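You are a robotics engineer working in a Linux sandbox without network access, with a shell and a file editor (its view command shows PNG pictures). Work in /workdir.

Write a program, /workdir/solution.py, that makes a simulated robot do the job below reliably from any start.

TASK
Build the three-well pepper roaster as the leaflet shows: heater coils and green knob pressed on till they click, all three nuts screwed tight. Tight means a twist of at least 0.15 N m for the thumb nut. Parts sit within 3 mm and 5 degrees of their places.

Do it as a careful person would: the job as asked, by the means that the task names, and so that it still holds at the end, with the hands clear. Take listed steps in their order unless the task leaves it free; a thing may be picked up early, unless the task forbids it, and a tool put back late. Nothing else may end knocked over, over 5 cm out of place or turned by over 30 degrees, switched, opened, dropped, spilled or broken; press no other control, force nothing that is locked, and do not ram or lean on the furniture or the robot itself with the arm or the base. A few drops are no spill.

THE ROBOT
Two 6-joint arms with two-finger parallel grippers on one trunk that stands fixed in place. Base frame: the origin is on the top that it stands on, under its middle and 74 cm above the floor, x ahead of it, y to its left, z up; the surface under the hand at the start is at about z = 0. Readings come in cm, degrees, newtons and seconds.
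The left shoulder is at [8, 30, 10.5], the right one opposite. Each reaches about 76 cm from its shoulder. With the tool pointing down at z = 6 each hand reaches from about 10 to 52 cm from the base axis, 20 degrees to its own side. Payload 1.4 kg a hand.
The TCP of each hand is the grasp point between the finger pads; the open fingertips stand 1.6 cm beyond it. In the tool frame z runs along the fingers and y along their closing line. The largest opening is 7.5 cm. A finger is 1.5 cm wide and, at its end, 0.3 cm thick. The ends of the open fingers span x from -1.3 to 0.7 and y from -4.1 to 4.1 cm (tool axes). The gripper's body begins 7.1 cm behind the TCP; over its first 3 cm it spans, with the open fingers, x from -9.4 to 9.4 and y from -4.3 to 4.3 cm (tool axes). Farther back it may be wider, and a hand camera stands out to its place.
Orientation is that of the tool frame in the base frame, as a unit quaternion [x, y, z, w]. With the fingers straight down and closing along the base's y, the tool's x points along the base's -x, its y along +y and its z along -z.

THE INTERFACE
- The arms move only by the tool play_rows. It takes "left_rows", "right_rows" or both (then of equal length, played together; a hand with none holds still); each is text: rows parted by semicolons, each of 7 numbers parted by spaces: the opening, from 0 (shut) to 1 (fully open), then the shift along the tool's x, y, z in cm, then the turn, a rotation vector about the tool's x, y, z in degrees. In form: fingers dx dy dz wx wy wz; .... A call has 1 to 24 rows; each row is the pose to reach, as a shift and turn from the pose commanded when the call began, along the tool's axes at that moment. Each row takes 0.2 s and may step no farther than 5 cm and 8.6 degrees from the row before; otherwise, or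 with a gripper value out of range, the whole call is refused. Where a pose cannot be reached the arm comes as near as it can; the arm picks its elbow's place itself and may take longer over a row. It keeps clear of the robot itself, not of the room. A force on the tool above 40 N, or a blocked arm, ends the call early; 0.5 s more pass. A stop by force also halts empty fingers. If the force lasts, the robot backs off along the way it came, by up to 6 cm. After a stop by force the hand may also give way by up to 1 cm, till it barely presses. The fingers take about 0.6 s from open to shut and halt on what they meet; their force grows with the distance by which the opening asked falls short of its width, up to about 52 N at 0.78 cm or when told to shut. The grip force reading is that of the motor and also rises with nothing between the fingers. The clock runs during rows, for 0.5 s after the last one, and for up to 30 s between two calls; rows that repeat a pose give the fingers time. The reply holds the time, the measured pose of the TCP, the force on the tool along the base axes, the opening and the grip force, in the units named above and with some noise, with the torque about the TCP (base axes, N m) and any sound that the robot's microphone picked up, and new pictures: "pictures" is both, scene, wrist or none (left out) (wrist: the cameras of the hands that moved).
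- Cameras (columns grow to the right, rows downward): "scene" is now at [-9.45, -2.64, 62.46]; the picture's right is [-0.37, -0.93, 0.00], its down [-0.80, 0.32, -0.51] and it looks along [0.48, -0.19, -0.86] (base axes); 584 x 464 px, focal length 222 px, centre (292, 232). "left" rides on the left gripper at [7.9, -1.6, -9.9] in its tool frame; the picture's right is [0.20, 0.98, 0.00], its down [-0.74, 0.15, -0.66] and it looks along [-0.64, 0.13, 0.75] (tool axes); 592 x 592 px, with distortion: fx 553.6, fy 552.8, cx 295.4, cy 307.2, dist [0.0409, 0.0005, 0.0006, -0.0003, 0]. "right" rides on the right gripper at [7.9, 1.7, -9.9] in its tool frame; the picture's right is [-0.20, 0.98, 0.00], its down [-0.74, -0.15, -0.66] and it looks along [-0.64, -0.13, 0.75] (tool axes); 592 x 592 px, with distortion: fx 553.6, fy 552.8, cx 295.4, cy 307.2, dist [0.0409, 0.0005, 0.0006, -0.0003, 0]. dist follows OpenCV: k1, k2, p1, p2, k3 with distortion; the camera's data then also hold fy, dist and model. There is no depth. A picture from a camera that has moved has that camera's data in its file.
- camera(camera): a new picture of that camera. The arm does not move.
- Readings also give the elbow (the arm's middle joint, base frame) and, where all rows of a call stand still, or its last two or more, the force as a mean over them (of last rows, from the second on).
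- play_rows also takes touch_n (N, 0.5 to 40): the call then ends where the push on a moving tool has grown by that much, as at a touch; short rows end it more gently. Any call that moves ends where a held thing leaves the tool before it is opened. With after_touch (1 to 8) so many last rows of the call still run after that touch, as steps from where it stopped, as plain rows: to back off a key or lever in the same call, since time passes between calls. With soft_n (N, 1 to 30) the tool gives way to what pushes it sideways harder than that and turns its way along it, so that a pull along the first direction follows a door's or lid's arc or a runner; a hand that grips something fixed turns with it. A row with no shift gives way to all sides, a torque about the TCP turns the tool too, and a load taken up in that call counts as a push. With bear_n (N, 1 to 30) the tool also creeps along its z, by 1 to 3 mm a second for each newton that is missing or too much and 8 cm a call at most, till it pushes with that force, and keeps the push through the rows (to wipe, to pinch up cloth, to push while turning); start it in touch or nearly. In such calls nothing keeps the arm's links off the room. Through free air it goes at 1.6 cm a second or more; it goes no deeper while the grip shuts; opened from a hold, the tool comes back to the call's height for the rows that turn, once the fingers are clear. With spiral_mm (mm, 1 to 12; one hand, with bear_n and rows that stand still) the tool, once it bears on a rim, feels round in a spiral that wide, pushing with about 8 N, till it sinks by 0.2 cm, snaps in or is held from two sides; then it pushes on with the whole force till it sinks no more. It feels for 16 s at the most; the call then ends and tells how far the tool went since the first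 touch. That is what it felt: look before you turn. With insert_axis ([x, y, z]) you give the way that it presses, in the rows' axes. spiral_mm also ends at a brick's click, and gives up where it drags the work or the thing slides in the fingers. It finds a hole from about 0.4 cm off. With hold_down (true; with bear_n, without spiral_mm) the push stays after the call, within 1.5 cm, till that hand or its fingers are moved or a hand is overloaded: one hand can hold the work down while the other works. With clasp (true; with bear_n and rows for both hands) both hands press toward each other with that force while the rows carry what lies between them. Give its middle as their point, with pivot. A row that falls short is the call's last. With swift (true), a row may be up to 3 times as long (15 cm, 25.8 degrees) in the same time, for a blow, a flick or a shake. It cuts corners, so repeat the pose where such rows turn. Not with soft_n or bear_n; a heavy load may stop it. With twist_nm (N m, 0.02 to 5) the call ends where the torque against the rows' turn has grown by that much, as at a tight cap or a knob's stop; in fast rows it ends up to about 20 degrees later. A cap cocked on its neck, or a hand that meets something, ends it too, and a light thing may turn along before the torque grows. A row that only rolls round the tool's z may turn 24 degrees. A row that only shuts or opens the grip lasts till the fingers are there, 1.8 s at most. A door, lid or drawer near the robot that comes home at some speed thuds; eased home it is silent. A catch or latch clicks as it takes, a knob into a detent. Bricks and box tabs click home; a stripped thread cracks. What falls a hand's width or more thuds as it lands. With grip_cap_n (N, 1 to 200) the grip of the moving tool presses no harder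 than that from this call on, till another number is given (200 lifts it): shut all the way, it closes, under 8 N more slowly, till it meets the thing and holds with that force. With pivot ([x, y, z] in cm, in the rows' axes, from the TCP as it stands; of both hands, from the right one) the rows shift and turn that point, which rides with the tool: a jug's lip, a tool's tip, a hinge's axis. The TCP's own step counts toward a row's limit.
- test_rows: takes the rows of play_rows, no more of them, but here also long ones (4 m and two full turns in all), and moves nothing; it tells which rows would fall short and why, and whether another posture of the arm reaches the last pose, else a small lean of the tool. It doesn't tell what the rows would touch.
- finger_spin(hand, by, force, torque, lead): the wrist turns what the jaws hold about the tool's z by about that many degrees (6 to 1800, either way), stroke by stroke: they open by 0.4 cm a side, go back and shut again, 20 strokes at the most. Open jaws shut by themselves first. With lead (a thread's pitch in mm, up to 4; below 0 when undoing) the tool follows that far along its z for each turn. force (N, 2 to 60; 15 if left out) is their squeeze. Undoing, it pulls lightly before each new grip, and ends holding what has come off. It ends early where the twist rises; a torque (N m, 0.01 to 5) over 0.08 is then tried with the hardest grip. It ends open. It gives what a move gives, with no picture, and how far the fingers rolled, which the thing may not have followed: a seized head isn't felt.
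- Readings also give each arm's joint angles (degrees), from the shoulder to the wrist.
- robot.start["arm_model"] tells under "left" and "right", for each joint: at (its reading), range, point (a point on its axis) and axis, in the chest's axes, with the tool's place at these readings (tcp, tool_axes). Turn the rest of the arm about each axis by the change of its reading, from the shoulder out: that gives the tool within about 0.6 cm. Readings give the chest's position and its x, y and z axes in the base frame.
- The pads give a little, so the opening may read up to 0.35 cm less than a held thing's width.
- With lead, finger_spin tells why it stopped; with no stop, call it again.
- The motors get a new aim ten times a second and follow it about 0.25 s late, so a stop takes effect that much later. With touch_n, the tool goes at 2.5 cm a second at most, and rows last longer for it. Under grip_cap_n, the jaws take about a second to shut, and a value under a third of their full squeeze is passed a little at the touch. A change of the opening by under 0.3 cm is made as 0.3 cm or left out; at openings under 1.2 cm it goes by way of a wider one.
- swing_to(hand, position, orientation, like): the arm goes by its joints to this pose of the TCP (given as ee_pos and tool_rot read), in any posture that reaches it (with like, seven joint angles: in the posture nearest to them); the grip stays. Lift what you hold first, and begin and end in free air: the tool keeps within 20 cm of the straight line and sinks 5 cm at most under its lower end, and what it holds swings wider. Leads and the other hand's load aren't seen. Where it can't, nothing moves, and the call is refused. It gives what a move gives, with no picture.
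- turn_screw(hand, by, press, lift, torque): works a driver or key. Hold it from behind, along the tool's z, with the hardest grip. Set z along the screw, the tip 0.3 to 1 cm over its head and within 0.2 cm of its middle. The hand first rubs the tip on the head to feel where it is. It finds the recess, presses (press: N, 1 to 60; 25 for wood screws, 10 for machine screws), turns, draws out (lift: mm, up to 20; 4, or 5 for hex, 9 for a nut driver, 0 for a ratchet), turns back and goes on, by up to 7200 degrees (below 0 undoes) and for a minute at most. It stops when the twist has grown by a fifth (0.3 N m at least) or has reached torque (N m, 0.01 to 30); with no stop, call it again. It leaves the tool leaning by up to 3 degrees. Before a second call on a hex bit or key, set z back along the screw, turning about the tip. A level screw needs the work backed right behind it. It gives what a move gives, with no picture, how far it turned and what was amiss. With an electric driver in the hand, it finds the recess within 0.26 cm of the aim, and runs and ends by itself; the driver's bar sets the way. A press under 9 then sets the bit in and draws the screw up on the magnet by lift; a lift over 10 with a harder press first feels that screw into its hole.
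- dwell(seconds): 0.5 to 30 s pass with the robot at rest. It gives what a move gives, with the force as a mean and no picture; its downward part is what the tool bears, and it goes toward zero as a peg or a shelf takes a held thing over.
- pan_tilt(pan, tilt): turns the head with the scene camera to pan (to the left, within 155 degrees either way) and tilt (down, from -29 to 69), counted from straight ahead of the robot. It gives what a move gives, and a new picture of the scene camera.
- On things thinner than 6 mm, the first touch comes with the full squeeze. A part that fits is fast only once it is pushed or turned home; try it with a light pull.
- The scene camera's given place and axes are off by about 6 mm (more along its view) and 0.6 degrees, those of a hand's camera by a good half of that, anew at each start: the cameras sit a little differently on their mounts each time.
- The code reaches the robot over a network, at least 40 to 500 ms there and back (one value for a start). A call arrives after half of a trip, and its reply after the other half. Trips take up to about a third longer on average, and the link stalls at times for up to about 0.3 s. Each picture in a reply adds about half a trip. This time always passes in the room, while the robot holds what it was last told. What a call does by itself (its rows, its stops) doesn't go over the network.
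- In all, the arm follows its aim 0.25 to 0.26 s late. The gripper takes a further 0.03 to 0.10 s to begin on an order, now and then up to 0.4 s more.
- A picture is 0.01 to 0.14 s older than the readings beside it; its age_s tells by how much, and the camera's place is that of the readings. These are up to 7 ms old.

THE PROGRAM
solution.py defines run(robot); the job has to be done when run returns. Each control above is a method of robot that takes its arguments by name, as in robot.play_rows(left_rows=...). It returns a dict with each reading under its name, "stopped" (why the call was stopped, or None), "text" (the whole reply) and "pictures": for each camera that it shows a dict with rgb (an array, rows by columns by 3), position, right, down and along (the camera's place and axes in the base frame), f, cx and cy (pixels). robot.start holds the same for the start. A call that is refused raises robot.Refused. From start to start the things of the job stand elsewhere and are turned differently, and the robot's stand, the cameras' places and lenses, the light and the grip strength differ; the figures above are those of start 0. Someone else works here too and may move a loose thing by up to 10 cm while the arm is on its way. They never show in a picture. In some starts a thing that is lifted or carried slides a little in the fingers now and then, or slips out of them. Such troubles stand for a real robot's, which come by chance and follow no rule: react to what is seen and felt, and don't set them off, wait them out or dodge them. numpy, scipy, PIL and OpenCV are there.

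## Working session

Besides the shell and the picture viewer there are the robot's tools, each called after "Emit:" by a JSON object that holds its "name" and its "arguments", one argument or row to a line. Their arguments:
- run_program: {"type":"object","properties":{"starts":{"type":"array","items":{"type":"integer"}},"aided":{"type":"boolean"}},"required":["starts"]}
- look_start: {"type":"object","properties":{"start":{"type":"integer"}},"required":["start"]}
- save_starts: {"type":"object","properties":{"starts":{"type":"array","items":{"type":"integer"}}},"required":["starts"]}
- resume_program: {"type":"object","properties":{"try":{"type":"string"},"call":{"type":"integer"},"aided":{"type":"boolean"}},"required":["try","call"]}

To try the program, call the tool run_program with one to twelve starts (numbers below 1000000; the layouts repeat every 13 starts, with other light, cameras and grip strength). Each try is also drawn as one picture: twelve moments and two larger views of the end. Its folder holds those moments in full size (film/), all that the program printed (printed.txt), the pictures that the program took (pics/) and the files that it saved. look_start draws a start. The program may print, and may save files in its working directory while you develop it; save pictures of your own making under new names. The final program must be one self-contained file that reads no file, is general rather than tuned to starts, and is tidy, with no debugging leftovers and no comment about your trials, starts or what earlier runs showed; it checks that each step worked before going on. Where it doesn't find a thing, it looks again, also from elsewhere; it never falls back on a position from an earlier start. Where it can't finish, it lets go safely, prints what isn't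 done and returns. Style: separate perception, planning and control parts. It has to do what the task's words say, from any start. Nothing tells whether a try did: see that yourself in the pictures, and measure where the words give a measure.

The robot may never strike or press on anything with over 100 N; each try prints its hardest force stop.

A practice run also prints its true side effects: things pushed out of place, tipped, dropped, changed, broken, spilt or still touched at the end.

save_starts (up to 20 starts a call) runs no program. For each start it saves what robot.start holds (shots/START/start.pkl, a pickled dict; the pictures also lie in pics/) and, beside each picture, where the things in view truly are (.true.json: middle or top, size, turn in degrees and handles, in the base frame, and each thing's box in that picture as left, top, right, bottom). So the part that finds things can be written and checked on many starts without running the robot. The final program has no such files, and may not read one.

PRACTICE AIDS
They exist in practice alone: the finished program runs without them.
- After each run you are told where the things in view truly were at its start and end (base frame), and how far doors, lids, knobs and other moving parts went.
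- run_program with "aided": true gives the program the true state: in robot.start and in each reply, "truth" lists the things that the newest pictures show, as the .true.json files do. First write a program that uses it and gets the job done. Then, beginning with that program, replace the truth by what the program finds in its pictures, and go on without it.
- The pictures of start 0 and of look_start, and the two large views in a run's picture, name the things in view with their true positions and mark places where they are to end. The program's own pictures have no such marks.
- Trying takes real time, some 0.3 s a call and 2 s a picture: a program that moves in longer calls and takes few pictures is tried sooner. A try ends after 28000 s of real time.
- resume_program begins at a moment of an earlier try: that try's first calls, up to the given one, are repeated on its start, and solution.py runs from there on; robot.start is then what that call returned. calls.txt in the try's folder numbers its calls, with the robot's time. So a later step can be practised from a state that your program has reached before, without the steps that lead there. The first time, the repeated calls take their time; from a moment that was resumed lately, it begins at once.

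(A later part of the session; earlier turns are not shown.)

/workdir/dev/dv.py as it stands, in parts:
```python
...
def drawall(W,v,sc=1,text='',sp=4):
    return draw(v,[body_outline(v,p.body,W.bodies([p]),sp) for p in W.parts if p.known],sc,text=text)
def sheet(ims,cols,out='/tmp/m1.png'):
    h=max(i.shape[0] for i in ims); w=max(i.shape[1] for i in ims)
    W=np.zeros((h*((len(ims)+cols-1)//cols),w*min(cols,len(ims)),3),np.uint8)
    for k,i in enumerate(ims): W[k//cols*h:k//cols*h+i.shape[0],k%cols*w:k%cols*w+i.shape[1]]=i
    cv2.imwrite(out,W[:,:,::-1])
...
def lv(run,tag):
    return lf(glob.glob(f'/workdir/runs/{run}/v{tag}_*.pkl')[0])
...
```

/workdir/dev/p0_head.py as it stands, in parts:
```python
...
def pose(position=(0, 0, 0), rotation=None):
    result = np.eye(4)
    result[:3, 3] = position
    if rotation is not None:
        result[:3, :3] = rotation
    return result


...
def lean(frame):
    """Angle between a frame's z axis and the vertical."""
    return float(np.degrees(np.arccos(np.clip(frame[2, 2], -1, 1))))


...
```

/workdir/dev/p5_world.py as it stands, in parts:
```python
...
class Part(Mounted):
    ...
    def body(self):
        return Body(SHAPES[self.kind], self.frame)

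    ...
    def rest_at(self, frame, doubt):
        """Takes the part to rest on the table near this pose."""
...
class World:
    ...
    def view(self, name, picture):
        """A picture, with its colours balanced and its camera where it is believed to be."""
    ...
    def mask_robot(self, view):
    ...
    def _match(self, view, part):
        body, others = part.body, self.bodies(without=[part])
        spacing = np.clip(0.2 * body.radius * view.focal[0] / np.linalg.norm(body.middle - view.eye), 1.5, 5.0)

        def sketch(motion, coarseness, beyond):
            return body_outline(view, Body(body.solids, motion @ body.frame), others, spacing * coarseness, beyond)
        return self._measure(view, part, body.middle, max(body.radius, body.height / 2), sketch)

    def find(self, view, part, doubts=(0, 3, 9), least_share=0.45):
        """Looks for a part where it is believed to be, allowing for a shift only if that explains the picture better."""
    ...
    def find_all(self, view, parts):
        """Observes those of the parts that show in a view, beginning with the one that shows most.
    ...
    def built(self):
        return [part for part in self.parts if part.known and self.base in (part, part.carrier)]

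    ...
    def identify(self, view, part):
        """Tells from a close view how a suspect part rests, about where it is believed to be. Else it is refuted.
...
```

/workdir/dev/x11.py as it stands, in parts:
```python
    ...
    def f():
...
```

Emit:
{"name": "run_program", "arguments": {
  "starts": [43,45,34,33,28],
  "aided": false
}}

```text
start 43: the program ran to its end; ended at 262 s after 75 calls; force stops 0; side effects: none; picture: runs/040_start43/film.png
truly, at the start (base frame, cm): roaster base middle [30.0, 5.5, 7.8], turned -88.0 degrees; clay well middle [40.5, 22.3, 5.6], turned -86.0 degrees; clay well middle [38.0, 32.6, 5.6], turned -94.0 degrees; clay well middle [39.9, 43.9, 5.6], turned -70.0 degrees; roaster shell middle [40.6, -20.7, 5.6], turned -71.0 degrees; roaster top plate middle [27.5, -36.8, 1.4], turned -72.0 degrees; well lid middle [6.5, 12.6, 1.6], turned -66.0 degrees; well lid middle [20.4, 32.9, 1.6], turned -109.0 degrees; well lid middle [13.6, 41.5, 1.6], turned -91.0 degrees; heater coil middle [30.9, 21.1, 3.7], turned -97.0 degrees; heater coil middle [29.4, 30.8, 3.7], turned -92.0 degrees; thumb nut middle [13.5, 3.3, 0.7], turned -85.0 degrees; thumb nut middle [14.2, -3.5, 0.7], turned -116.0 degrees; thumb nut middle [12.1, -16.0, 0.7], turned -117.0 degrees; green knob middle [14.7, 14.5, 0.9], turned -103.0 degrees; leaflet middle [63.1, 15.9, 13.3], turned -85.0 degrees
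truly, at the end (base frame, cm): roaster base middle [30.0, 5.5, 7.8], turned -88.0 degrees; clay well middle [40.5, 22.3, 5.6], turned -86.0 degrees; clay well middle [38.0, 32.6, 5.6], turned -94.0 degrees; clay well middle [39.9, 43.9, 5.6], turned -70.0 degrees; roaster shell middle [40.6, -20.7, 5.6], turned -71.0 degrees; roaster top plate middle [27.5, -36.8, 1.4], turned -72.0 degrees; well lid middle [6.5, 12.6, 1.6], turned -66.0 degrees; well lid middle [20.4, 32.9, 1.6], turned -109.0 degrees; well lid middle [13.6, 41.5, 1.6], turned -91.0 degrees; heater coil middle [30.9, 21.1, 3.7], turned -97.0 degrees; heater coil middle [29.4, 30.8, 3.7], turned -92.0 degrees; heater coil middle [29.6, 44.4, 3.7], turned -91.0 degrees; thumb nut middle [13.5, 3.3, 0.7], turned -85.0 degrees; thumb nut middle [14.2, -3.5, 0.7], turned -116.0 degrees; thumb nut middle [12.1, -16.0, 0.7], turned -117.0 degrees; green knob middle [14.7, 14.5, 0.9], turned -103.0 degrees
survey call 17 missing []
lid True off 0.1 tilt 0 (12 calls); nut True off 0.7 tilt 0 (14 calls); well True off 0.5 tilt 0 (13 calls); knob True off 0.0 tilt 0 (11 calls)
phantom: no arm can take the knob known False
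then True off 0.0 tilt 0

start 45: the program ran to its end; ended at 228 s after 72 calls; force stops 0; side effects: none; picture: runs/040_start45/film.png
truly, at the start (base frame, cm): roaster base middle [28.4, -15.0, 7.8], turned -90.0 degrees; clay well middle [44.9, -8.7, 5.6], turned -100.0 degrees; clay well middle [45.9, 9.3, 5.6], turned -124.0 degrees; clay well middle [42.7, 20.1, 5.6], turned -107.0 degrees; roaster shell middle [40.6, -38.1, 5.6], turned -89.0 degrees; roaster top plate middle [21.3, -54.7, 1.4], turned -63.0 degrees; well lid middle [26.7, -0.2, 1.6], turned -97.0 degrees; well lid middle [15.1, 1.8, 1.6], turned -95.0 degrees; well lid middle [11.2, 11.7, 1.6], turned -104.0 degrees; heater coil middle [36.3, 1.0, 3.7], turned -89.0 degrees; heater coil middle [27.9, 11.0, 3.7], turned -92.0 degrees; heater coil middle [28.2, 26.4, 3.7], turned -98.0 degrees; thumb nut middle [12.6, -17.2, 0.7], turned -68.0 degrees; thumb nut middle [26.2, -35.2, 0.7], turned -125.0 degrees; green knob middle [15.0, -10.3, 0.9], turned -108.0 degrees; leaflet middle [62.2, -26.7, 13.3], turned -92.0 degrees
truly, at the end (base frame, cm): roaster base middle [28.4, -15.0, 7.8], turned -90.0 degrees; clay well middle [44.9, -8.7, 5.6], turned -100.0 degrees; clay well middle [45.9, 9.3, 5.6], turned -124.0 degrees; clay well middle [42.7, 20.1, 5.6], turned -107.0 degrees; roaster shell middle [40.6, -38.1, 5.6], turned -89.0 degrees; roaster top plate middle [21.3, -54.7, 1.4], turned -63.0 degrees; well lid middle [26.7, -0.2, 1.6], turned -97.0 degrees; well lid middle [15.1, 1.8, 1.6], turned -95.0 degrees; well lid middle [11.2, 11.7, 1.6], turned -104.0 degrees; heater coil middle [36.3, 1.0, 3.7], turned -89.0 degrees; heater coil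 middle [27.9, 11.0, 3.7], turned -92.0 degrees; heater coil middle [28.2, 26.4, 3.7], turned -98.0 degrees; thumb nut middle [12.6, -17.2, 0.7], turned -68.0 degrees; thumb nut middle [26.2, -35.2, 0.7], turned -125.0 degrees; green knob middle [15.0, -10.3, 0.9], turned -108.0 degrees
survey call 14 missing []
lid True off 0.9 tilt 0 (17 calls); nut True off 0.3 tilt 0 (18 calls); well True off 0.8 tilt 0 (6 calls); knob True off 0.3 tilt 0 (6 calls)
phantom: no arm can take the knob known False
then True off 0.2 tilt 0

start 34: the program ran to its end; ended at 1155 s after 294 calls; force stops 0; side effects: none; picture: runs/040_start34/film.png
truly, at the start (base frame, cm): roaster base middle [32.6, 5.5, 7.8], turned -91.0 degrees; clay well middle [41.4, 21.9, 5.6], turned -86.0 degrees; clay well middle [37.9, 29.9, 5.6], turned -96.0 degrees; clay well middle [47.8, 34.8, 5.6], turned -101.0 degrees; roaster shell middle [34.1, -16.4, 5.6], turned -87.0 degrees; roaster top plate middle [22.1, -31.3, 1.4], turned -86.0 degrees; well lid middle [18.2, 23.4, 1.6], turned -72.0 degrees; well lid middle [16.4, 32.8, 1.6], turned -78.0 degrees; well lid middle [14.8, 42.6, 1.6], turned -76.0 degrees; heater coil middle [29.4, 20.6, 3.7], turned -92.0 degrees; heater coil middle [28.7, 30.7, 3.7], turned -105.0 degrees; heater coil middle [32.5, 43.6, 3.7], turned -60.0 degrees; thumb nut middle [17.6, -7.1, 0.7], turned -77.0 degrees; thumb nut middle [12.7, -8.1, 0.7], turned -80.0 degrees; thumb nut middle [7.5, -10.5, 0.7], turned -73.0 degrees; green knob middle [15.4, 3.6, 0.9], turned -110.0 degrees
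truly, at the end (base frame, cm): roaster base middle [32.6, 5.5, 7.8], turned -91.0 degrees; clay well middle [41.4, 21.9, 5.6], turned -86.0 degrees; clay well middle [37.9, 29.9, 5.6], turned -96.0 degrees; clay well middle [47.8, 34.8, 5.6], turned -101.0 degrees; roaster shell middle [34.1, -16.4, 5.6], turned -87.0 degrees; roaster top plate middle [22.1, -31.3, 1.4], turned -86.0 degrees; well lid middle [18.2, 23.4, 1.6], turned -72.0 degrees; well lid middle [16.4, 32.8, 1.6], turned -78.0 degrees; well lid middle [14.8, 42.6, 1.6], turned -76.0 degrees; heater coil middle [29.4, 20.6, 3.7], turned -92.0 degrees; heater coil middle [28.7, 30.7, 3.7], turned -105.0 degrees; heater coil middle [32.5, 43.6, 3.7], turned -60.0 degrees; thumb nut middle [17.6, -7.1, 0.7], turned -77.0 degrees; thumb nut middle [12.7, -8.1, 0.7], turned -80.0 degrees; thumb nut middle [7.5, -10.5, 0.7], turned -73.0 degrees; green knob middle [15.4, 3.6, 0.9], turned -110.0 degrees
survey call 10 missing []
lid True off 0.5 tilt 0 (6 calls); nut False off 36.9 tilt 0 (134 calls); well True off 0.2 tilt 0 (63 calls); knob True off 0.1 tilt 0 (41 calls)
phantom: no arm can take the knob known False
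then True off 0.1 tilt 0

start 33: the program ran to its end; ended at 396 s after 106 calls; force stops 0; side effects: none; picture: runs/040_start33/film.png
truly, at the start (base frame, cm): roaster base middle [28.4, -25.0, 7.8], turned -90.0 degrees; clay well middle [40.2, -8.4, 5.6], turned -107.0 degrees; clay well middle [37.9, 2.2, 5.6], turned -95.0 degrees; clay well middle [39.5, 12.6, 5.6], turned -117.0 degrees; roaster shell middle [39.0, -50.4, 5.6], turned -97.0 degrees; roaster top plate middle [21.3, -61.7, 1.4], turned -86.0 degrees; well lid middle [16.2, -8.8, 1.6], turned -114.0 degrees; well lid middle [17.9, 2.2, 1.6], turned -101.0 degrees; well lid middle [9.8, 13.2, 1.6], turned -90.0 degrees; heater coil middle [28.3, -8.4, 3.7], turned -88.0 degrees; heater coil middle [28.6, 1.2, 3.7], turned -82.0 degrees; heater coil middle [29.8, 16.6, 3.7], turned -103.0 degrees; thumb nut middle [15.1, -47.9, 0.7], turned -81.0 degrees; green knob middle [13.7, -21.5, 0.9], turned -108.0 degrees; leaflet middle [60.5, -16.0, 13.3], turned -101.0 degrees
truly, at the end (base frame, cm): roaster base middle [28.4, -25.0, 7.8], turned -90.0 degrees; clay well middle [40.2, -8.4, 5.6], turned -107.0 degrees; clay well middle [37.9, 2.2, 5.6], turned -95.0 degrees; clay well middle [39.5, 12.6, 5.6], turned -117.0 degrees; roaster shell middle [39.0, -50.4, 5.6], turned -97.0 degrees; roaster top plate middle [21.3, -61.7, 1.4], turned -86.0 degrees; well lid middle [16.2, -8.8, 1.6], turned -114.0 degrees; well lid middle [17.9, 2.2, 1.6], turned -101.0 degrees; well lid middle [9.8, 13.2, 1.6], turned -90.0 degrees; heater coil middle [28.3, -8.4, 3.7], turned -88.0 degrees; heater coil middle [28.6, 1.2, 3.7], turned -82.0 degrees; heater coil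 middle [29.8, 16.6, 3.7], turned -103.0 degrees; thumb nut middle [18.0, -37.4, 0.7], turned -89.0 degrees; thumb nut middle [13.2, -31.6, 0.7], turned -87.0 degrees; thumb nut middle [15.1, -47.9, 0.7], turned -81.0 degrees; green knob middle [13.7, -21.5, 0.9], turned -108.0 degrees
survey call 18 missing []
lid True off 0.8 tilt 0 (48 calls); nut True off 0.0 tilt 0 (11 calls); well True off 0.2 tilt 0 (4 calls); knob True off 0.2 tilt 0 (13 calls)
phantom: no arm can take the knob known False
then True off 0.1 tilt 0

start 28: the program ran to its end; ended at 556 s after 165 calls; force stops 0; side effects: none; picture: runs/040_start28/film.png
truly, at the start (base frame, cm): roaster base middle [26.4, -24.6, 7.8], turned -92.0 degrees; clay well middle [42.5, -7.6, 5.6], turned -90.0 degrees; clay well middle [43.0, 1.7, 5.6], turned -109.0 degrees; clay well middle [38.4, 14.3, 5.6], turned -90.0 degrees; roaster shell middle [40.0, -48.7, 5.6], turned -105.0 degrees; roaster top plate middle [23.2, -64.6, 1.4], turned -57.0 degrees; well lid middle [20.9, -8.5, 1.6], turned -109.0 degrees; well lid middle [12.4, 2.0, 1.6], turned -102.0 degrees; well lid middle [11.6, 12.0, 1.6], turned -75.0 degrees; heater coil middle [32.3, -7.1, 3.7], turned -94.0 degrees; heater coil middle [33.9, 2.6, 3.7], turned -92.0 degrees; heater coil middle [28.9, 12.5, 3.7], turned -89.0 degrees; green knob middle [17.1, -17.1, 0.9], turned -87.0 degrees; leaflet middle [65.0, -20.7, 13.3], turned -95.0 degrees
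truly, at the end (base frame, cm): roaster base middle [26.4, -24.6, 7.8], turned -92.0 degrees; clay well middle [42.5, -7.6, 5.6], turned -90.0 degrees; clay well middle [43.0, 1.7, 5.6], turned -109.0 degrees; clay well middle [38.4, 14.3, 5.6], turned -90.0 degrees; roaster shell middle [40.0, -48.7, 5.6], turned -105.0 degrees; roaster top plate middle [23.2, -64.6, 1.4], turned -57.0 degrees; well lid middle [20.9, -8.5, 1.6], turned -109.0 degrees; well lid middle [12.4, 2.0, 1.6], turned -102.0 degrees; well lid middle [11.6, 12.0, 1.6], turned -75.0 degrees; heater coil middle [32.3, -7.1, 3.7], turned -94.0 degrees; heater coil middle [33.9, 2.6, 3.7], turned -92.0 degrees; heater coil middle [28.9, 12.5, 3.7], turned -89.0 degrees; thumb nut middle [21.8, -37.0, 0.7], turned -92.0 degrees; thumb nut middle [16.1, -39.3, 0.7], turned -114.0 degrees; thumb nut middle [21.5, -45.2, 0.7], turned -115.0 degrees; green knob middle [17.1, -17.1, 0.9], turned -87.0 degrees
survey call 18 missing []
lid True off 0.4 tilt 0 (17 calls); nut True off 0.2 tilt 0 (95 calls); well True off 5.3 tilt 90 (5 calls); knob True off 0.0 tilt 0 (22 calls)
phantom: no arm can take the knob known False
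then True off 0.1 tilt 0
```

```bash
cd /workdir/dev; grep -n -B8 "identify well" /workdir/runs/040_start28/log.txt | cut -c1-150 | tail -14; n=$(grep "identify well" /workdir/runs/040_start28/log.txt | head -1 | sed 's/.*\[\([0-9]*\)\] identify.*/\1/'); python - $n <<'E'
from dv import *
n='%03d'%int(sys.argv[1]); d=lv('040_start28',n); W=d['world']; v=W.view(d['name'],d['picture']); W.mask_robot(v); W.find_all(v,W.built())
p=[q for q in W.parts if q.kind=='well' and q.suspect][0]; print(p.body.middle,lean(p.frame),v.eye)
W.identify(v,p); m=W._match(v,p); print('lying share %.2f merit %.1f'%(m.share,m.merit)); a=drawall(W,v,1,'identified')
p.rest_at(pose((42.5,-7.6,0)),1.0); f=W.find(v,p); print('standing share %.2f merit %.1f'%(f.share,f.merit)); b=drawall(W,v,1,'true')
sheet([a,b],2)
E
```

```text
704-  [147] look_at [41.85 16.5   2.99] True []
705-     147_left well 0.33/60! [ -0.49   0.26  -0.01   0.04   0.07 -19.66]
706-  [147] lose well [36.62 14.53  2.98]
707:  [147] identify well False [41.85 16.5   2.99] tilt 90 axis 21 
--
740-     152_scene well 0.01/0! [ 0.03  0.02  0.   -0.    0.01  0.  ]
741-  [155] look_at [37.  15.   0.7] True ['well']
742-     155_left coil 0.69/115 [ 0.03  0.23 -0.07  0.38  0.14  0.1 ]
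743-     155_left coil 0.98/79 [ 0.01  0.02  0.02 -0.09  0.   -0.01]
744-     155_left well 0.96/72 [ 0.02  0.06 -0.01 -0.07  0.02  0.1 ]
745-     155_left well 0.98/188 [-0.02 -0.27  0.01 -0.03 -0.03 -0.  ]
746-  [157] look_at [37.46 14.9   5.59] True []
747-     157_left well 0.97/221 [ 0.01 -0.11  0.01  0.02 -0.09 -0.01]
748:  [157] identify well True [37.46 14.79  5.58] tilt 0 axis -169 
[42.02 16.5   2.99] 90.00000011321866 [19.62 18.51 21.33]
lying share 0.39 merit 25.0
standing share 0.00 merit -1000.0
```

View /tmp/m1.png

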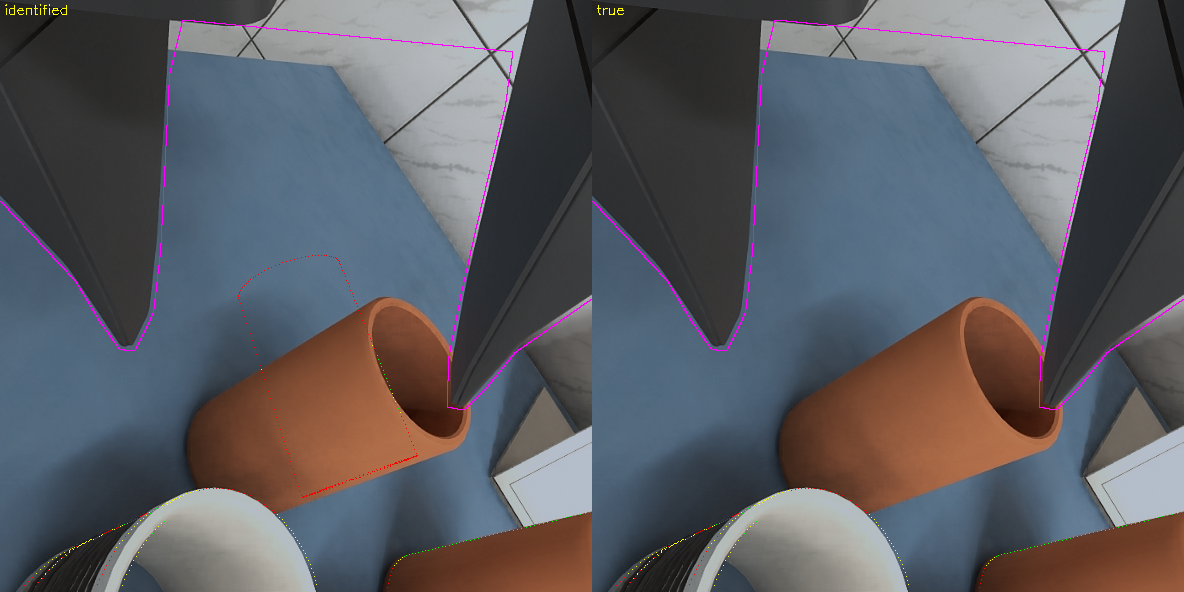

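```bash
cd /workdir/dev; grep -E "look_at|identify|lose|off" /workdir/runs/040_start28/log.txt | cut -c1-130 | awk -F'[][]' '$2>=118 && $2<=160 || /off/' | head -40; echo; grep -E "look_at|identify|lose" /workdir/runs/040_start34/log.txt | cut -c1-110 | sed -n 3,36p
```

```text
  [119] look_at [ 43.  -61.    0.7] True ['nut']
  [121] look_at [41.  -5.   0.7] True ['nut']
  [124] look_at [43.  17.   0.7] True ['nut']
  [127] look_at [ 13.  -27.    0.7] True ['nut']
  [130] look_at [ 15.46 -38.93   0.65] True []
  [130] identify nut True [ 15.48 -38.86   0.65] tilt 0 axis -64 
  [130] lose well [37.46 14.85 -0.  ]
  [135] look_at [42.02 16.5   2.99] True []
  [135] identify well True [42.67 16.04  2.99] tilt 90 axis -111 
  [135] lose knob [ 16.34 -16.59  -0.03]
  [136] lose well [44.65 21.26  2.99]
  [145] look_at [ 13.  -23.    0.7] True ['knob']
  [147] look_at [41.85 16.5   2.99] True []
  [147] lose well [36.62 14.53  2.98]
  [147] identify well False [41.85 16.5   2.99] tilt 90 axis 21 
  [148] look_at [ 16.37 -16.62   0.79] False ['well']
  [148] look_at [ 16.37 -16.62   0.79] False ['well']
  [155] look_at [37.  15.   0.7] True ['well']
  [157] look_at [37.46 14.9   5.59] True []
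  [157] identify well True [37.46 14.79  5.58] tilt 0 axis -169 
lid True off 0.4 tilt 0 (17 calls); nut True off 0.2 tilt 0 (95 calls); well True off 5.3 tilt 90 (5 calls); knob True off 0.0 til
  [157] lose knob [ 16.37 -16.61  -0.03]
  [158] lose knob [ 57.   -19.08   1.65]
then True off 0.1 tilt 0

  [10] lose lid [15.96 32.42  0.  ]
  [13] look_at [15.83 30.44  1.7 ] False []
  [16] look_at [15.83 30.44  1.7 ] True []
  [16] identify lid True [16.41 32.48  1.61] tilt 0 axis -40 
  [16] lose nut [  7.48 -10.61  -0.04]
  [25] look_at [11.  37.   0.7] False ['nut']
  [25] look_at [14.49 41.88  0.7 ] False ['nut']
  [27] look_at [16.23 44.32  0.7 ] True ['nut']
  [30] look_at [ 45.  -23.    0.7] True ['nut']
  [34] look_at [37.  33.   0.7] True ['nut']
  [38] look_at [ 13.  -11.    0.7] True ['nut']
  [42] look_at [11.  29.   0.7] True ['nut']
  [44] look_at [ 11.  -39.    0.7] False ['nut']
  [44] look_at [ 13.91 -44.24   0.7 ] False ['nut']
  [46] look_at [ 15.37 -46.87   0.7 ] True ['nut']
  [50] look_at [35.  53.   0.7] True ['nut']
  [54] look_at [ 45.  -19.    0.7] True ['nut']
  [57] look_at [21.   5.   0.7] True ['nut']
  [59] look_at [43.  11.   0.7] True ['nut']
  [61] look_at [45.  25.   0.7] True ['nut']
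  [62] look_at [ 7.  39.   0.7] False ['nut']
  [62] look_at [ 7.66 44.96  0.7 ] False ['nut']
  [65] look_at [ 7.99 47.94  0.7 ] True ['nut']
  [76] look_at [ 45.  -21.    0.7] True ['nut']
  [79] look_at [43.  27.   0.7] True ['nut']
  [80] look_at [11.  37.   0.7] False ['nut']
  [80] look_at [14.49 41.88  0.7 ] False ['nut']
  [82] look_at [16.23 44.32  0.7 ] True ['nut']
  [83] look_at [ 11.  -43.    0.7] False ['nut']
  [85] look_at [ 13.15 -48.6    0.7 ] True ['nut']
  [88] look_at [45.   1.   0.7] True ['nut']
  [90] look_at [33.  53.   0.7] True ['nut']
  [92] look_at [23.   7.   0.7] True ['nut']
  [94] look_at [43.  33.   0.7] True ['nut']
```

```bash
cd /workdir/dev; ls -la; wc -l p[0-9]_*.py; grep -n "unsearched\[:\]" -B12 -A12 p[0-9]_*.py | head -120
```

```text
total 500
drwxr-xr-x 4 agent agent  4096 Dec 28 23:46 .
drwxr-xr-x 8 agent agent  4096 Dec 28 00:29 ..
-rw-r--r-- 1 agent agent  3365 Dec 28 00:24 ba.py
drwxr-xr-x 4 agent agent  4096 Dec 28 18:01 bak
-rw-r--r-- 1 agent agent  1287 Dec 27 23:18 col.py
-rw-r--r-- 1 agent agent  8185 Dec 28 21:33 dbg.py
-rw-r--r-- 1 agent agent  2920 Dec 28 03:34 dv.py
-rw-r--r-- 1 agent agent   645 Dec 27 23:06 e1.py
-rw-r--r-- 1 agent agent  1145 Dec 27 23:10 e2.py
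-rw-r--r-- 1 agent agent  1697 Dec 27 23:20 e3.py
-rw-r--r-- 1 agent agent  2153 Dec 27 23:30 e4.py
-rw-r--r-- 1 agent agent  1117 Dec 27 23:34 e5.py
-rw-r--r-- 1 agent agent  1601 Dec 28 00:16 e6.py
-rw-r--r-- 1 agent agent   241 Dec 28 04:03 ed.py
-rw-r--r-- 1 agent agent  1269 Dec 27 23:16 g1.py
-rw-r--r-- 1 agent agent  1749 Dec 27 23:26 g2.py
-rw-r--r-- 1 agent agent  2380 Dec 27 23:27 g3.py
-rw-r--r-- 1 agent agent  2147 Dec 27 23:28 g4.py
-rw-r--r-- 1 agent agent  2278 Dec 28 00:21 g4b.py
-rw-r--r-- 1 agent agent   987 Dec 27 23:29 g5.py
-rw-r--r-- 1 agent agent  1152 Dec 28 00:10 g6.py
-rw-r--r-- 1 agent agent  2574 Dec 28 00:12 g7.py
-rw-r--r-- 1 agent agent  3031 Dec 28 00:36 g8.py
-rw-r--r-- 1 agent agent  1021 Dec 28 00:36 g8a.py
-rw-r--r-- 1 agent agent  1377 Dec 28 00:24 geo.py
-rw-r--r-- 1 agent agent  1442 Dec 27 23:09 kin0.py
-rw-r--r-- 1 agent agent  3850 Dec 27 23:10 lib0.py
-rwxr-xr-x 1 agent agent   111 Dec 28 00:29 mk.sh
-rw-r--r-- 1 agent agent   742 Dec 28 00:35 mont.py
drwxr-xr-x 2 agent agent  4096 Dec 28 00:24 old
-rw-r--r-- 1 agent agent  3664 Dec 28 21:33 p0_head.py
-rw-r--r-- 1 agent agent  5625 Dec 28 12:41 p1_shapes.py
-rw-r--r-- 1 agent agent  7949 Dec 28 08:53 p2_robot.py
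-rw-r--r-- 1 agent agent 14761 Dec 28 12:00 p3_vision.py
-rw-r--r-- 1 agent agent 11096 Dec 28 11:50 p4_fit.py
-rw-r--r-- 1 agent agent 22030 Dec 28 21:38 p5_world.py
-rw-r--r-- 1 agent agent 27755 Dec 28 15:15 p6_plan.py
-rw-r--r-- 1 agent agent 13579 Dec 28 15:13 p7_control.py
-rw-r--r-- 1 agent agent 24745 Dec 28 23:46 p8_job.py
-rw-r--r-- 1 agent agent   993 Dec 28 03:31 s1.py
-rw-r--r-- 1 agent agent   959 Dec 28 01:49 sc.py
-rw-r--r-- 1 agent agent  2296 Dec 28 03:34 sf.py
-rw-r--r-- 1 agent agent   894 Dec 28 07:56 sl.py
-rw-r--r-- 1 agent agent   342 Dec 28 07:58 sp.py
-rw-r--r-- 1 agent agent   505 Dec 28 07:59 sr.py
-rw-r--r-- 1 agent agent   338 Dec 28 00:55 sv.py
-rw-r--r-- 1 agent agent   550 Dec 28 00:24 t1.py
-rw-r--r-- 1 agent agent  2902 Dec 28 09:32 t10.py
-rw-r--r-- 1 agent agent   949 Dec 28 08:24 t11.py
-rw-r--r-- 1 agent agent  1313 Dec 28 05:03 t12.py
-rw-r--r-- 1 agent agent  1166 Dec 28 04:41 t13.py
-rw-r--r-- 1 agent agent  1127 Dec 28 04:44 t14.py
-rw-r--r-- 1 agent agent  1363 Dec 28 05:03 t15.py
-rw-r--r-- 1 agent agent  1442 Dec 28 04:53 t16.py
-rw-r--r-- 1 agent agent  2915 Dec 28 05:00 t17.py
-rw-r--r-- 1 agent agent  1526 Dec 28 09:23 t18.py
-rw-r--r-- 1 agent agent  1198 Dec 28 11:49 t19.py
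-rw-r--r-- 1 agent agent  1081 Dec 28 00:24 t2.py
-rw-r--r-- 1 agent agent   315 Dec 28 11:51 t20.py
-rw-r--r-- 1 agent agent  1200 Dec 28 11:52 t21.py
-rw-r--r-- 1 agent agent  1329 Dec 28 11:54 t22.py
-rw-r--r-- 1 agent agent   944 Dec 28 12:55 t23.py
-rw-r--r-- 1 agent agent  1023 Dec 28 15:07 t24.py
-rw-r--r-- 1 agent agent   372 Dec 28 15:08 t25.py
-rw-r--r-- 1 agent agent   152 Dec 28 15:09 t26.py
-rw-r--r-- 1 agent agent   462 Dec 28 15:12 t27.py
-rw-r--r-- 1 agent agent  1407 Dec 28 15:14 t28.py
-rw-r--r-- 1 agent agent   345 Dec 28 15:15 t29.py
-rw-r--r-- 1 agent agent  1185 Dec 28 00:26 t3.py
-rw-r--r-- 1 agent agent  1378 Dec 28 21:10 t30.py
-rw-r--r-- 1 agent agent  1695 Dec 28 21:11 t31.py
-rw-r--r-- 1 agent agent  1029 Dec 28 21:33 t32.py
-rw-r--r-- 1 agent agent   883 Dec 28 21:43 t33.py
-rw-r--r-- 1 agent agent  1233 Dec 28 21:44 t34.py
-rw-r--r-- 1 agent agent  1251 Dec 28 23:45 t35.py
-rw-r--r-- 1 agent agent  1178 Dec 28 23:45 t36.py
-rw-r--r-- 1 agent agent  1241 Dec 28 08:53 t4.py
-rw-r--r-- 1 agent agent  2091 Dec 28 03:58 t5.py
-rw-r--r-- 1 agent agent   779 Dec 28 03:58 t6.py
-rw-r--r-- 1 agent agent  1525 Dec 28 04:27 t7.py
-rw-r--r-- 1 agent agent  2514 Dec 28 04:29 t8.py
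-rw-r--r-- 1 agent agent  1630 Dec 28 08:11 t9.py
-rw-r--r-- 1 agent agent  2055 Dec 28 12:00 unused.py
-rw-r--r-- 1 agent agent  1294 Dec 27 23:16 vis0.py
-rw-r--r-- 1 agent agent  1613 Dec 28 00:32 x1.py
-rw-r--r-- 1 agent agent   359 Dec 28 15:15 x10.py
-rw-r--r-- 1 agent agent  1482 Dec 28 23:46 x11.py
-rw-r--r-- 1 agent agent  1047 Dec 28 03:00 x2.py
-rw-r--r-- 1 agent agent   547 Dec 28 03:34 x3.py
-rw-r--r-- 1 agent agent   205 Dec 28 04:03 x4.py
-rw-r--r-- 1 agent agent    72 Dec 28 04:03 x5.py
-rw-r--r-- 1 agent agent  3324 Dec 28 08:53 x6.py
-rw-r--r-- 1 agent agent  1740 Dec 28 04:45 x7.py
-rw-r--r-- 1 agent agent   509 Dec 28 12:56 x8.py
-rw-r--r-- 1 agent agent   439 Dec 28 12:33 x9.py
   120 p0_head.py
   100 p1_shapes.py
   151 p2_robot.py
   263 p3_vision.py
   191 p4_fit.py
   429 p5_world.py
   504 p6_plan.py
   258 p7_control.py
   529 p8_job.py
  2545 total
p8_job.py-74-            view = self.look_at(self.world.base.place + 6 * UP, 34.0, sides=[side])
p8_job.py-75-            if view is not None:
p8_job.py-76-                self.take_in(view)
p8_job.py-77-
p8_job.py-78-    def survey(self):
p8_job.py-79-        for arm in self.rig.arms.values():
p8_job.py-80-            self.rig.view(arm.side, self.rig.robot.start)
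p8_job.py-81-            arm.withdraw(30.0)
p8_job.py-82-        for _ in range(2):
p8_job.py-83-            self.search()
p8_job.py-84-            if self.world.base.known:
p8_job.py-85-                return self.measure_base()
p8_job.py:86:            self.world.unsearched[:] = 1.0
p8_job.py-87-        raise Trouble("the base is not to be found")
p8_job.py-88-
p8_job.py-89-    def follow_base(self):
p8_job.py-90-        """Finds the base again after it has been moved, by the largest thing on it."""
p8_job.py-91-        view, base = self.overlook(), self.world.base
p8_job.py-92-        outer = max(self.world.built(), key=lambda part: self.world.edges_in_view(view, part))
p8_job.py-93-        base.loosen(spread_of((5, 5, 0), (0, 0, 8)))
p8_job.py-94-        self.world.find(view, outer, (0,))
p8_job.py-95-        self.world.find_all(view, self.world.built())
p8_job.py-96-
p8_job.py-97-    def examine(self, part):
p8_job.py-98-        """Looks from close by how a suspect part rests. The ends of one that lies show best along its axis."""
--
p8_job.py-113-        """Makes sure that the picture of the table is up to date before a part of this kind is fetched."""
p8_job.py-114-        self.take_in(self.rig.view("scene"), crowded=True)
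p8_job.py-115-        for _ in range(3):
p8_job.py-116-            if self.world.missing():
p8_job.py-117-                self.search()
p8_job.py-118-            suspects = [part for part in self.world.parts if part.known and part.suspect]
p8_job.py-119-            for part in suspects:
p8_job.py-120-                self.examine(part)
p8_job.py-121-            if all(part.known for part in suspects):
p8_job.py-122-                break
p8_job.py-123-        self.world.take_bounds()
p8_job.py-124-        if self.world.missing(kind):
p8_job.py:125:            self.world.unsearched[:] = 1.0
p8_job.py-126-
p8_job.py-127-
p8_job.py-128-# ======================================================================================
p8_job.py-129-# The job: taking a part and fitting it
p8_job.py-130-# ======================================================================================
p8_job.py-131-NUDGES = [(0, 0, 0), (0, 0, 0), (0.16, 0, 0), (-0.16, 0, 0), (0, 0.16, 0), (0, -0.16, 0)]
p8_job.py-132-PRESSES, LIGHT_PULL = (8, 15, 22, 28, 33, 37, 52), 4.5
p8_job.py-133-RUNNING_GRIP, TIGHT, STIFFENING, WRIST_FRICTION = 20, 0.25, 0.09, 0.15
p8_job.py-134-
p8_job.py-135-
p8_job.py-136-class BaseMoved(Trouble):
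p8_job.py-137-    """The base is not where it was."""
```

```bash
cd /workdir/dev; grep -n "refuted\|def refute\|def identify\|def refresh\|def look_round\|def lose\|def take_in\|def mat_showing" p[0-9]_*.py; cat ed.py; cat mk.sh
```

```text
p4_fit.py:168:def mat_showing(view, body, others):
p5_world.py:169:        self.unsearched, self.refuted = np.ones(SPOTS.shape[:2]), []
p5_world.py:290:    def lose(self, part):
p5_world.py:297:    def refute(self, part):
p5_world.py:299:        self.refuted.append((part.kind, part.body.middle))
p5_world.py:392:        barred = [place for other, place in self.refuted if other == kind and afar]
p5_world.py:404:    def identify(self, view, part):
p5_world.py:405:        """Tells from a close view how a suspect part rests, about where it is believed to be. Else it is refuted.
p8_job.py:13:    def take_in(self, view, crowded=False):
p8_job.py:46:    def look_round(self, spot, elevations):
p8_job.py:112:    def refresh(self, kind):
def sub(f,a,b):
    s=open(f).read(); assert s.count(a)==1,(f,a,s.count(a)); open(f,'w').write(s.replace(a,b))
def between(f,a,b,new):
    s=open(f).read(); i=s.index(a); j=s.index(b,i+1) if b else len(s); open(f,'w').write(s[:i]+new+s[j:])
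#!/bin/bash
cd /workdir/dev; cat p[0-9]_*.py dbg.py "$@" > ../solution.py; python -m py_compile ../solution.py
```

```bash
cd /workdir/dev; sed -n 155,429p p5_world.py
```

```text
class World:
    """All that the program knows about where things are."""

    def __init__(self):
        self.belief = Belief()
        self.hands = {side: Hand(self.belief, side) for side in SHOULDER}
        self.cameras = {side: Mounted(self.belief, hand, CAMERA_MOUNT[side], spread_of((0.28, 0.28, 0.6), 0.3))
                        for side, hand in self.hands.items()}
        self.cameras["scene"] = Mounted(self.belief, None, np.eye(4), spread_of((0.5, 0.5, 1.0), 0.5))
        self.gains = {name: np.ones(3) for name in self.cameras}
        self.parts = [Part(self.belief, kind) for kind, count in COUNTS.items() for _ in range(count)]
        self.base = self.parts[0]
        self.uncalibrated, self.bounds = set(SHOULDER), (47.0, 50.0, -75.0)
        self.beside_leaflet = np.zeros(len(BACK_ROW), bool)
        self.unsearched, self.refuted = np.ones(SPOTS.shape[:2]), []

    def bodies(self, without=()):
        return [part.body for part in self.parts if part.known and part not in without]

    def take_bounds(self):
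        """The leaflet stands just behind the parts, and the room ends some way beside them."""
        bodies = self.bodies(without=[part for part in self.parts if part.suspect or part.fallen])
        self.bounds = (max([self.bounds[0]] + [body.place[0] + body.solids[0].radius - 0.5 for body in bodies]),
                       max([self.bounds[1]] + [body.place[1] + 18 for body in bodies]),
                       min([self.bounds[2]] + [body.place[1] - 25 for body in bodies]))

    def note_leaflet(self, view):
        """Where the mat shows behind the parts, the leaflet does not stand."""
        pixels = view.project([[(53, y, z) for y in BACK_ROW] for z in (7, 9, 11, 13)])
        free = (is_blue(view.sample(view.rgb, pixels)) & (view.sight(pixels) > 1e3)).all(0)
        self.beside_leaflet |= ndimage.binary_opening(free, np.ones(7))

    def view(self, name, picture):
        """A picture, with its colours balanced and its camera where it is believed to be."""
        view = View(picture)
        gain = view.mat_gain()
        self.gains[name] = self.gains[name] if gain is None else gain
        view.balance(self.gains[name])
        view.camera = self.cameras[name]
        if name == "scene":
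            view.camera.local = view.frame
        view.frame = view.camera.frame
        return view

    def mask_robot(self, view):
        mask, cover = view.silhouette(), view.cover
        for side, hand in self.hands.items():
            blocks = [carry(hand.frame, block) for block in hand_blocks(side, hand.gap)]
            capsules = arm_capsules(side, hand.true_joints)
            if view.camera.carrier is hand:
                cover = view.distances(blocks[:-1])
            else:
                mask |= view.silhouette(blocks, capsules + [(SHOULDER[side] * (1, 1, 0), SHOULDER[side], 4.5)])
        view.cover = ndimage.minimum_filter(np.where(mask, 0, cover), 7 if view.camera.carrier else 3)

    def _measure(self, view, thing, pivot, size, sketch):
        """Fits an outline within what the filter allows."""
        slopes = thing.slopes(pivot) - view.camera.slopes(pivot)
        sight = pivot - view.eye
        pixel = np.linalg.norm(sight) / view.focal[0]
        noise = block_diag((0.015 + 0.35 * pixel) ** 2 * np.eye(3) + (0.35 * pixel / size) ** 2 * np.outer(sight, sight),
                           (0.05 + 30 * pixel / size) ** 2 * np.eye(3))
        expected = slopes @ self.belief.cov @ slopes.T + noise
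        fit = fit_outline(sketch, pivot, expected)
        fit.slopes, fit.expected = slopes, expected
        return fit

    def _accept(self, view, fit, least_share, least_count):
        """Learns from a fit if it is good."""
        fit.good = (fit.share >= least_share and fit.count >= least_count
                    and fit.twist @ np.linalg.solve(fit.expected, fit.twist) < 40)
        if fit.good:
            self.belief.learn(fit.slopes, fit.expected, fit)
            view.frame = view.camera.frame
        return fit.good

    def observe_fingers(self, view):
        """Learns how a hand's camera sits from where it shows its own fingers."""
        hand = view.camera.carrier
        frame, blocks = hand.frame, finger_blocks(hand.gap)

        def sketch(motion, coarseness, _):
            return finger_outline(view, [carry(motion @ frame, block) for block in blocks], 5 * coarseness)
        return self._accept(view, self._measure(view, hand, frame[:3, 3], 4.0, sketch), 0.6, 40)

    def _match(self, view, part):
        body, others = part.body, self.bodies(without=[part])
        spacing = np.clip(0.2 * body.radius * view.focal[0] / np.linalg.norm(body.middle - view.eye), 1.5, 5.0)

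        def sketch(motion, coarseness, beyond):
            return body_outline(view, Body(body.solids, motion @ body.frame), others, spacing * coarseness, beyond)
        return self._measure(view, part, body.middle, max(body.radius, body.height / 2), sketch)

    def find(self, view, part, doubts=(0, 3, 9), least_share=0.45):
        """Looks for a part where it is believed to be, allowing for a shift only if that explains the picture better."""
        before, best = self.belief.cov.copy(), None
        for doubt in doubts:
            part.loosen(doubt * part.play)
            fit = self._match(view, part)
            if best is None or (fit.count > 1.15 * best.count + 3 and fit.share > best.share + 0.08):
                best, loosened = fit, self.belief.cov
            self.belief.cov = before.copy()
            if best.share > 0.62:
                break
        self.belief.cov = loosened
        if not self._accept(view, best, least_share, 10):
            self.belief.cov = before
        return best

    def find_held(self, view, part):
        """Observes a part in the fingers, even one that has swivelled far. The dark knob may hardly show there."""
        return (self.find(view, part, least_share=0.35).good or self.find(view, part, (20, 35), 0.5).good
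                or part.kind == "knob")

    def edges_in_view(self, view, part):
        """About how many pixels of its outline a part should show."""
        if not (part.known and (part in self.built() or view.covers(part.body))):
            return 0
        spacing = np.clip(0.5 * part.body.radius * view.focal[0] / np.linalg.norm(part.place - view.eye), 2.0, 9.0)
        return spacing * len(body_outline(view, part.body, self.bodies(without=[part]), spacing))

    def find_all(self, view, parts):
        """Observes those of the parts that show in a view, beginning with the one that shows most.

        Gives the fits of those that ought to show well.
        """
        edges, fits = {part: self.edges_in_view(view, part) for part in parts}, {}
        for part in sorted(parts, key=edges.get, reverse=True):
            if edges[part] >= 60:
                fits[part] = self.find(view, part, (0, 3) if edges[part] >= 400 or part.carrier is None else (0,))
        return {part: fit for part, fit in fits.items() if edges[part] >= (150 if view.camera.carrier else 90)}

    def built(self):
        return [part for part in self.parts if part.known and self.base in (part, part.carrier)]

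    def lose(self, part):
        """Gives up where a part was believed to be, and makes the table round there due for a search."""
        nearness = np.exp(-0.5 * (np.linalg.norm((SPOTS - part.place)[..., :2], axis=-1) / 8) ** 2)
        self.unsearched = np.maximum(self.unsearched, 0.15 + 10 * nearness)
        part.known = part.seated = part.fast = False
        part.suspect = True

    def refute(self, part):
        """Loses a part that cannot be borne out where it was found. The scene camera is not believed there again."""
        self.refuted.append((part.kind, part.body.middle))
        self.lose(part)

    def note_pop(self):
        """Something that had clicked home has come off: the one that is nearest to a hand."""
        fitted = [part for part in self.parts if part.kind in PRESSED and (part.fast or isinstance(part.carrier, Hand))]
        if fitted:
            part = min(fitted, key=lambda part: min(np.linalg.norm(hand.frame[:3, 3] - part.body.middle)
                                                    for hand in self.hands.values()))
            part.seated = part.fast = False
            part.loosen(3 * part.play)

    def is_there(self, view, part):
        """Observes a part on the table. A faint outline is excused where no mat shows in its place."""
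        fit = self.find(view, part)
        if fit.good or mat_showing(view, part.body, self.bodies(without=[part])) > 0.08:
            return fit.good
        return self.find(view, part, (0,), 0.3).share > 0.18

    def check_loose(self, view, without=()):
        """Observes the parts on the table. Gives those that are not where they were, and are now lost."""
        fits = self.find_all(view, [part for part in self.parts[1:] if part.carrier is None and part not in without])
        gone = [part for part, fit in fits.items()
                if fit.share < 0.3 and mat_showing(view, part.body, self.bodies(without=[part])) > 0.22]
        for part in gone:
            self.lose(part)
        return gone

    def note_searched(self, view):
        spots = SPOTS.reshape(-1, 3)
        away = np.linalg.norm(spots - view.eye, axis=1)
        seen = ((view.depth(spots) > 5) & (view.sight(view.project(spots), 25) > away)
                & (cast(view.eye, unit(spots - view.eye), self.bodies() + FEET)[0] > away - 0.5))
        left = np.clip(away / 150, 0.05, 1) ** 2 if view.camera.carrier else 0.4
        self.unsearched *= np.where(seen, left, 1.0).reshape(self.unsearched.shape)

    def likeliest_spot(self, part):
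        """Where to look next for a part, or None if all has been searched."""
        near_base = np.exp(-(np.linalg.norm(SPOTS - self.base.place, axis=-1) / 50) ** 2) if self.base.known else 1.0
        chances = self.unsearched * near_base * self.free_for(part, SPOTS) * self.within_bounds(SPOTS, -2.0, -2.0)
        chances = ndimage.gaussian_filter(chances, 3.0, mode="constant")
        if chances.max() < 0.004:
            return None
        spot = SPOTS[np.unravel_index(np.argmax(chances), chances.shape)]
        self.unsearched *= 1 - 0.7 * np.exp(-0.5 * (np.linalg.norm(SPOTS - spot, axis=-1) / 7) ** 2)
        return spot

    def within_bounds(self, places, margin, aside):
        back, left, right = self.bounds
        x, y = places[..., 0], places[..., 1]
        return (x > 8 + margin) & (x < back - margin) & (y < left - aside) & (y > right + aside)

    def free_for(self, part, places, margin=-0.8):
        """Whether the part's middle could be over each of these places. With a margin, the others count in full."""
        radius = SHAPES[part.kind][0].radius
        free = np.all([np.linalg.norm(places - foot.place, axis=-1) > 5 + max(2 * margin, 0) for foot in FEET], axis=0)
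        for other in self.parts:
            if other.known and other is not part and other.carrier is None:
                body = other.body
                reach = np.hypot(body.radius, other.fallen * body.height / 2) if margin > 0 else body.solids[0].radius
                free &= np.linalg.norm((places - body.middle)[..., :2], axis=-1) > radius + reach + margin
        return free

    def neighbours(self, part):
        """The loose parts close to one, the nearest first."""
        gaps = {other: flat_distance(other.body.middle, part.body.middle) - other.body.radius for other in self.parts[1:]
                if other.known and other.carrier is None and other is not part}
        return [other for other in sorted(gaps, key=gaps.get) if gaps[other] < part.body.height + 5]

    def missing(self, *kinds):
        return [part for part in self.parts if not part.known and (part.kind in kinds or not kinds)]

    def _try_at(self, view, part, frames):
        """Takes a part to rest near that one of these poses which the picture bears out best, if any."""
        def merit(frame):
            part.rest_at(frame, 1.0)
            return self._match(view, part).merit
        part.rest_at(max(frames, key=merit) if len(frames) > 1 else frames[0], 1.0)
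        part.known = (in_the_open(view, part.body, self.bodies(without=[part])) > 0.35
                      and self.find(view, part, (0,), 0.5 if part.suspect else 0.55).good
                      and self.free_for(part, part.body.middle * (1, 1, 0)))

    def search(self, view, kind):
        """Looks anywhere in the picture for the parts of this kind that are not known.

        From afar, the leaflet and the robot's feet can pass for fallen parts, so those count only within the bounds.
        """
        missing, afar = self.missing(kind), view.camera.carrier is None
        if not missing:
            return

        def room(tilt, places):
            return self.free_for(missing[0], places) & (self.within_bounds(places, -1.0, 0.0) if tilt and afar else True)
        barred = [place for other, place in self.refuted if other == kind and afar]
        likely = [(score, tilt, frame, Body(SHAPES[kind], frame).middle * (1, 1, 0)) for tilt in missing[0].tilts
                  for score, frame in likely_poses(view, kind, tilt, partial(room, tilt), len(missing) + 3)]
        likely = [found for found in likely if all(flat_distance(found[3], place) > 1.5 for place in barred)]
        for _, tilt, frame, place in sorted(likely, key=lambda found: -found[0]):
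            if missing and self.free_for(missing[0], place):
                rivals = [rival for _, other, rival, spot in likely
                          if other != tilt and flat_distance(spot, place) < 1 + missing[0].body.height / 2]
                yaws = range(0, 120, 20) if kind in PERIOD else [0]
                self._try_at(view, missing[0], [frame @ pose(rotation=about_z(yaw)) for yaw in yaws] + rivals)
                missing = self.missing(kind)

    def identify(self, view, part):
        """Tells from a close view how a suspect part rests, about where it is believed to be. Else it is refuted.

        The outline gives the way of its axis, and the shading tells which end is its top. With a nut, only memory can.
        """
        place, believed = part.body.middle * (1, 1, 0), part.frame
        heading = bearing(believed[:3, 2 if part.fallen else 0])
        self._try_at(view, part, [pose(place, about_z(heading + yaw)) @ resting(part.kind, tilt)
                                  for tilt in part.tilts for yaw in yaws_of(part.kind, tilt)])
        if not part.known:
            part.rest_at(believed, 1.0)
            return self.refute(part)
        body, rival = part.body, Body(SHAPES[part.kind], part.body.upended)
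        if (shading_favours(view, rival, body, self.bodies(without=[part])) if part.kind in EITHER_END
                else part.kind == "nut" and rival.frame[:3, 2] @ believed[:3, 2] > 0.5):
            self._try_at(view, part, [rival.frame])

    def orient_base(self, view):
        """The bare base looks alike every third of a turn, but for its control box."""
        frames = [self.base.frame @ pose(rotation=about_z(yaw)) for yaw in (0, 120, 240)]
        showing = [box_showing(view, frame) for frame in frames]
        if self.base.known and max(showing) > showing[0] + 0.25:
            self.base.rest_at(frames[np.argmax(showing)], 0.5)
            self.find(view, self.base)
```

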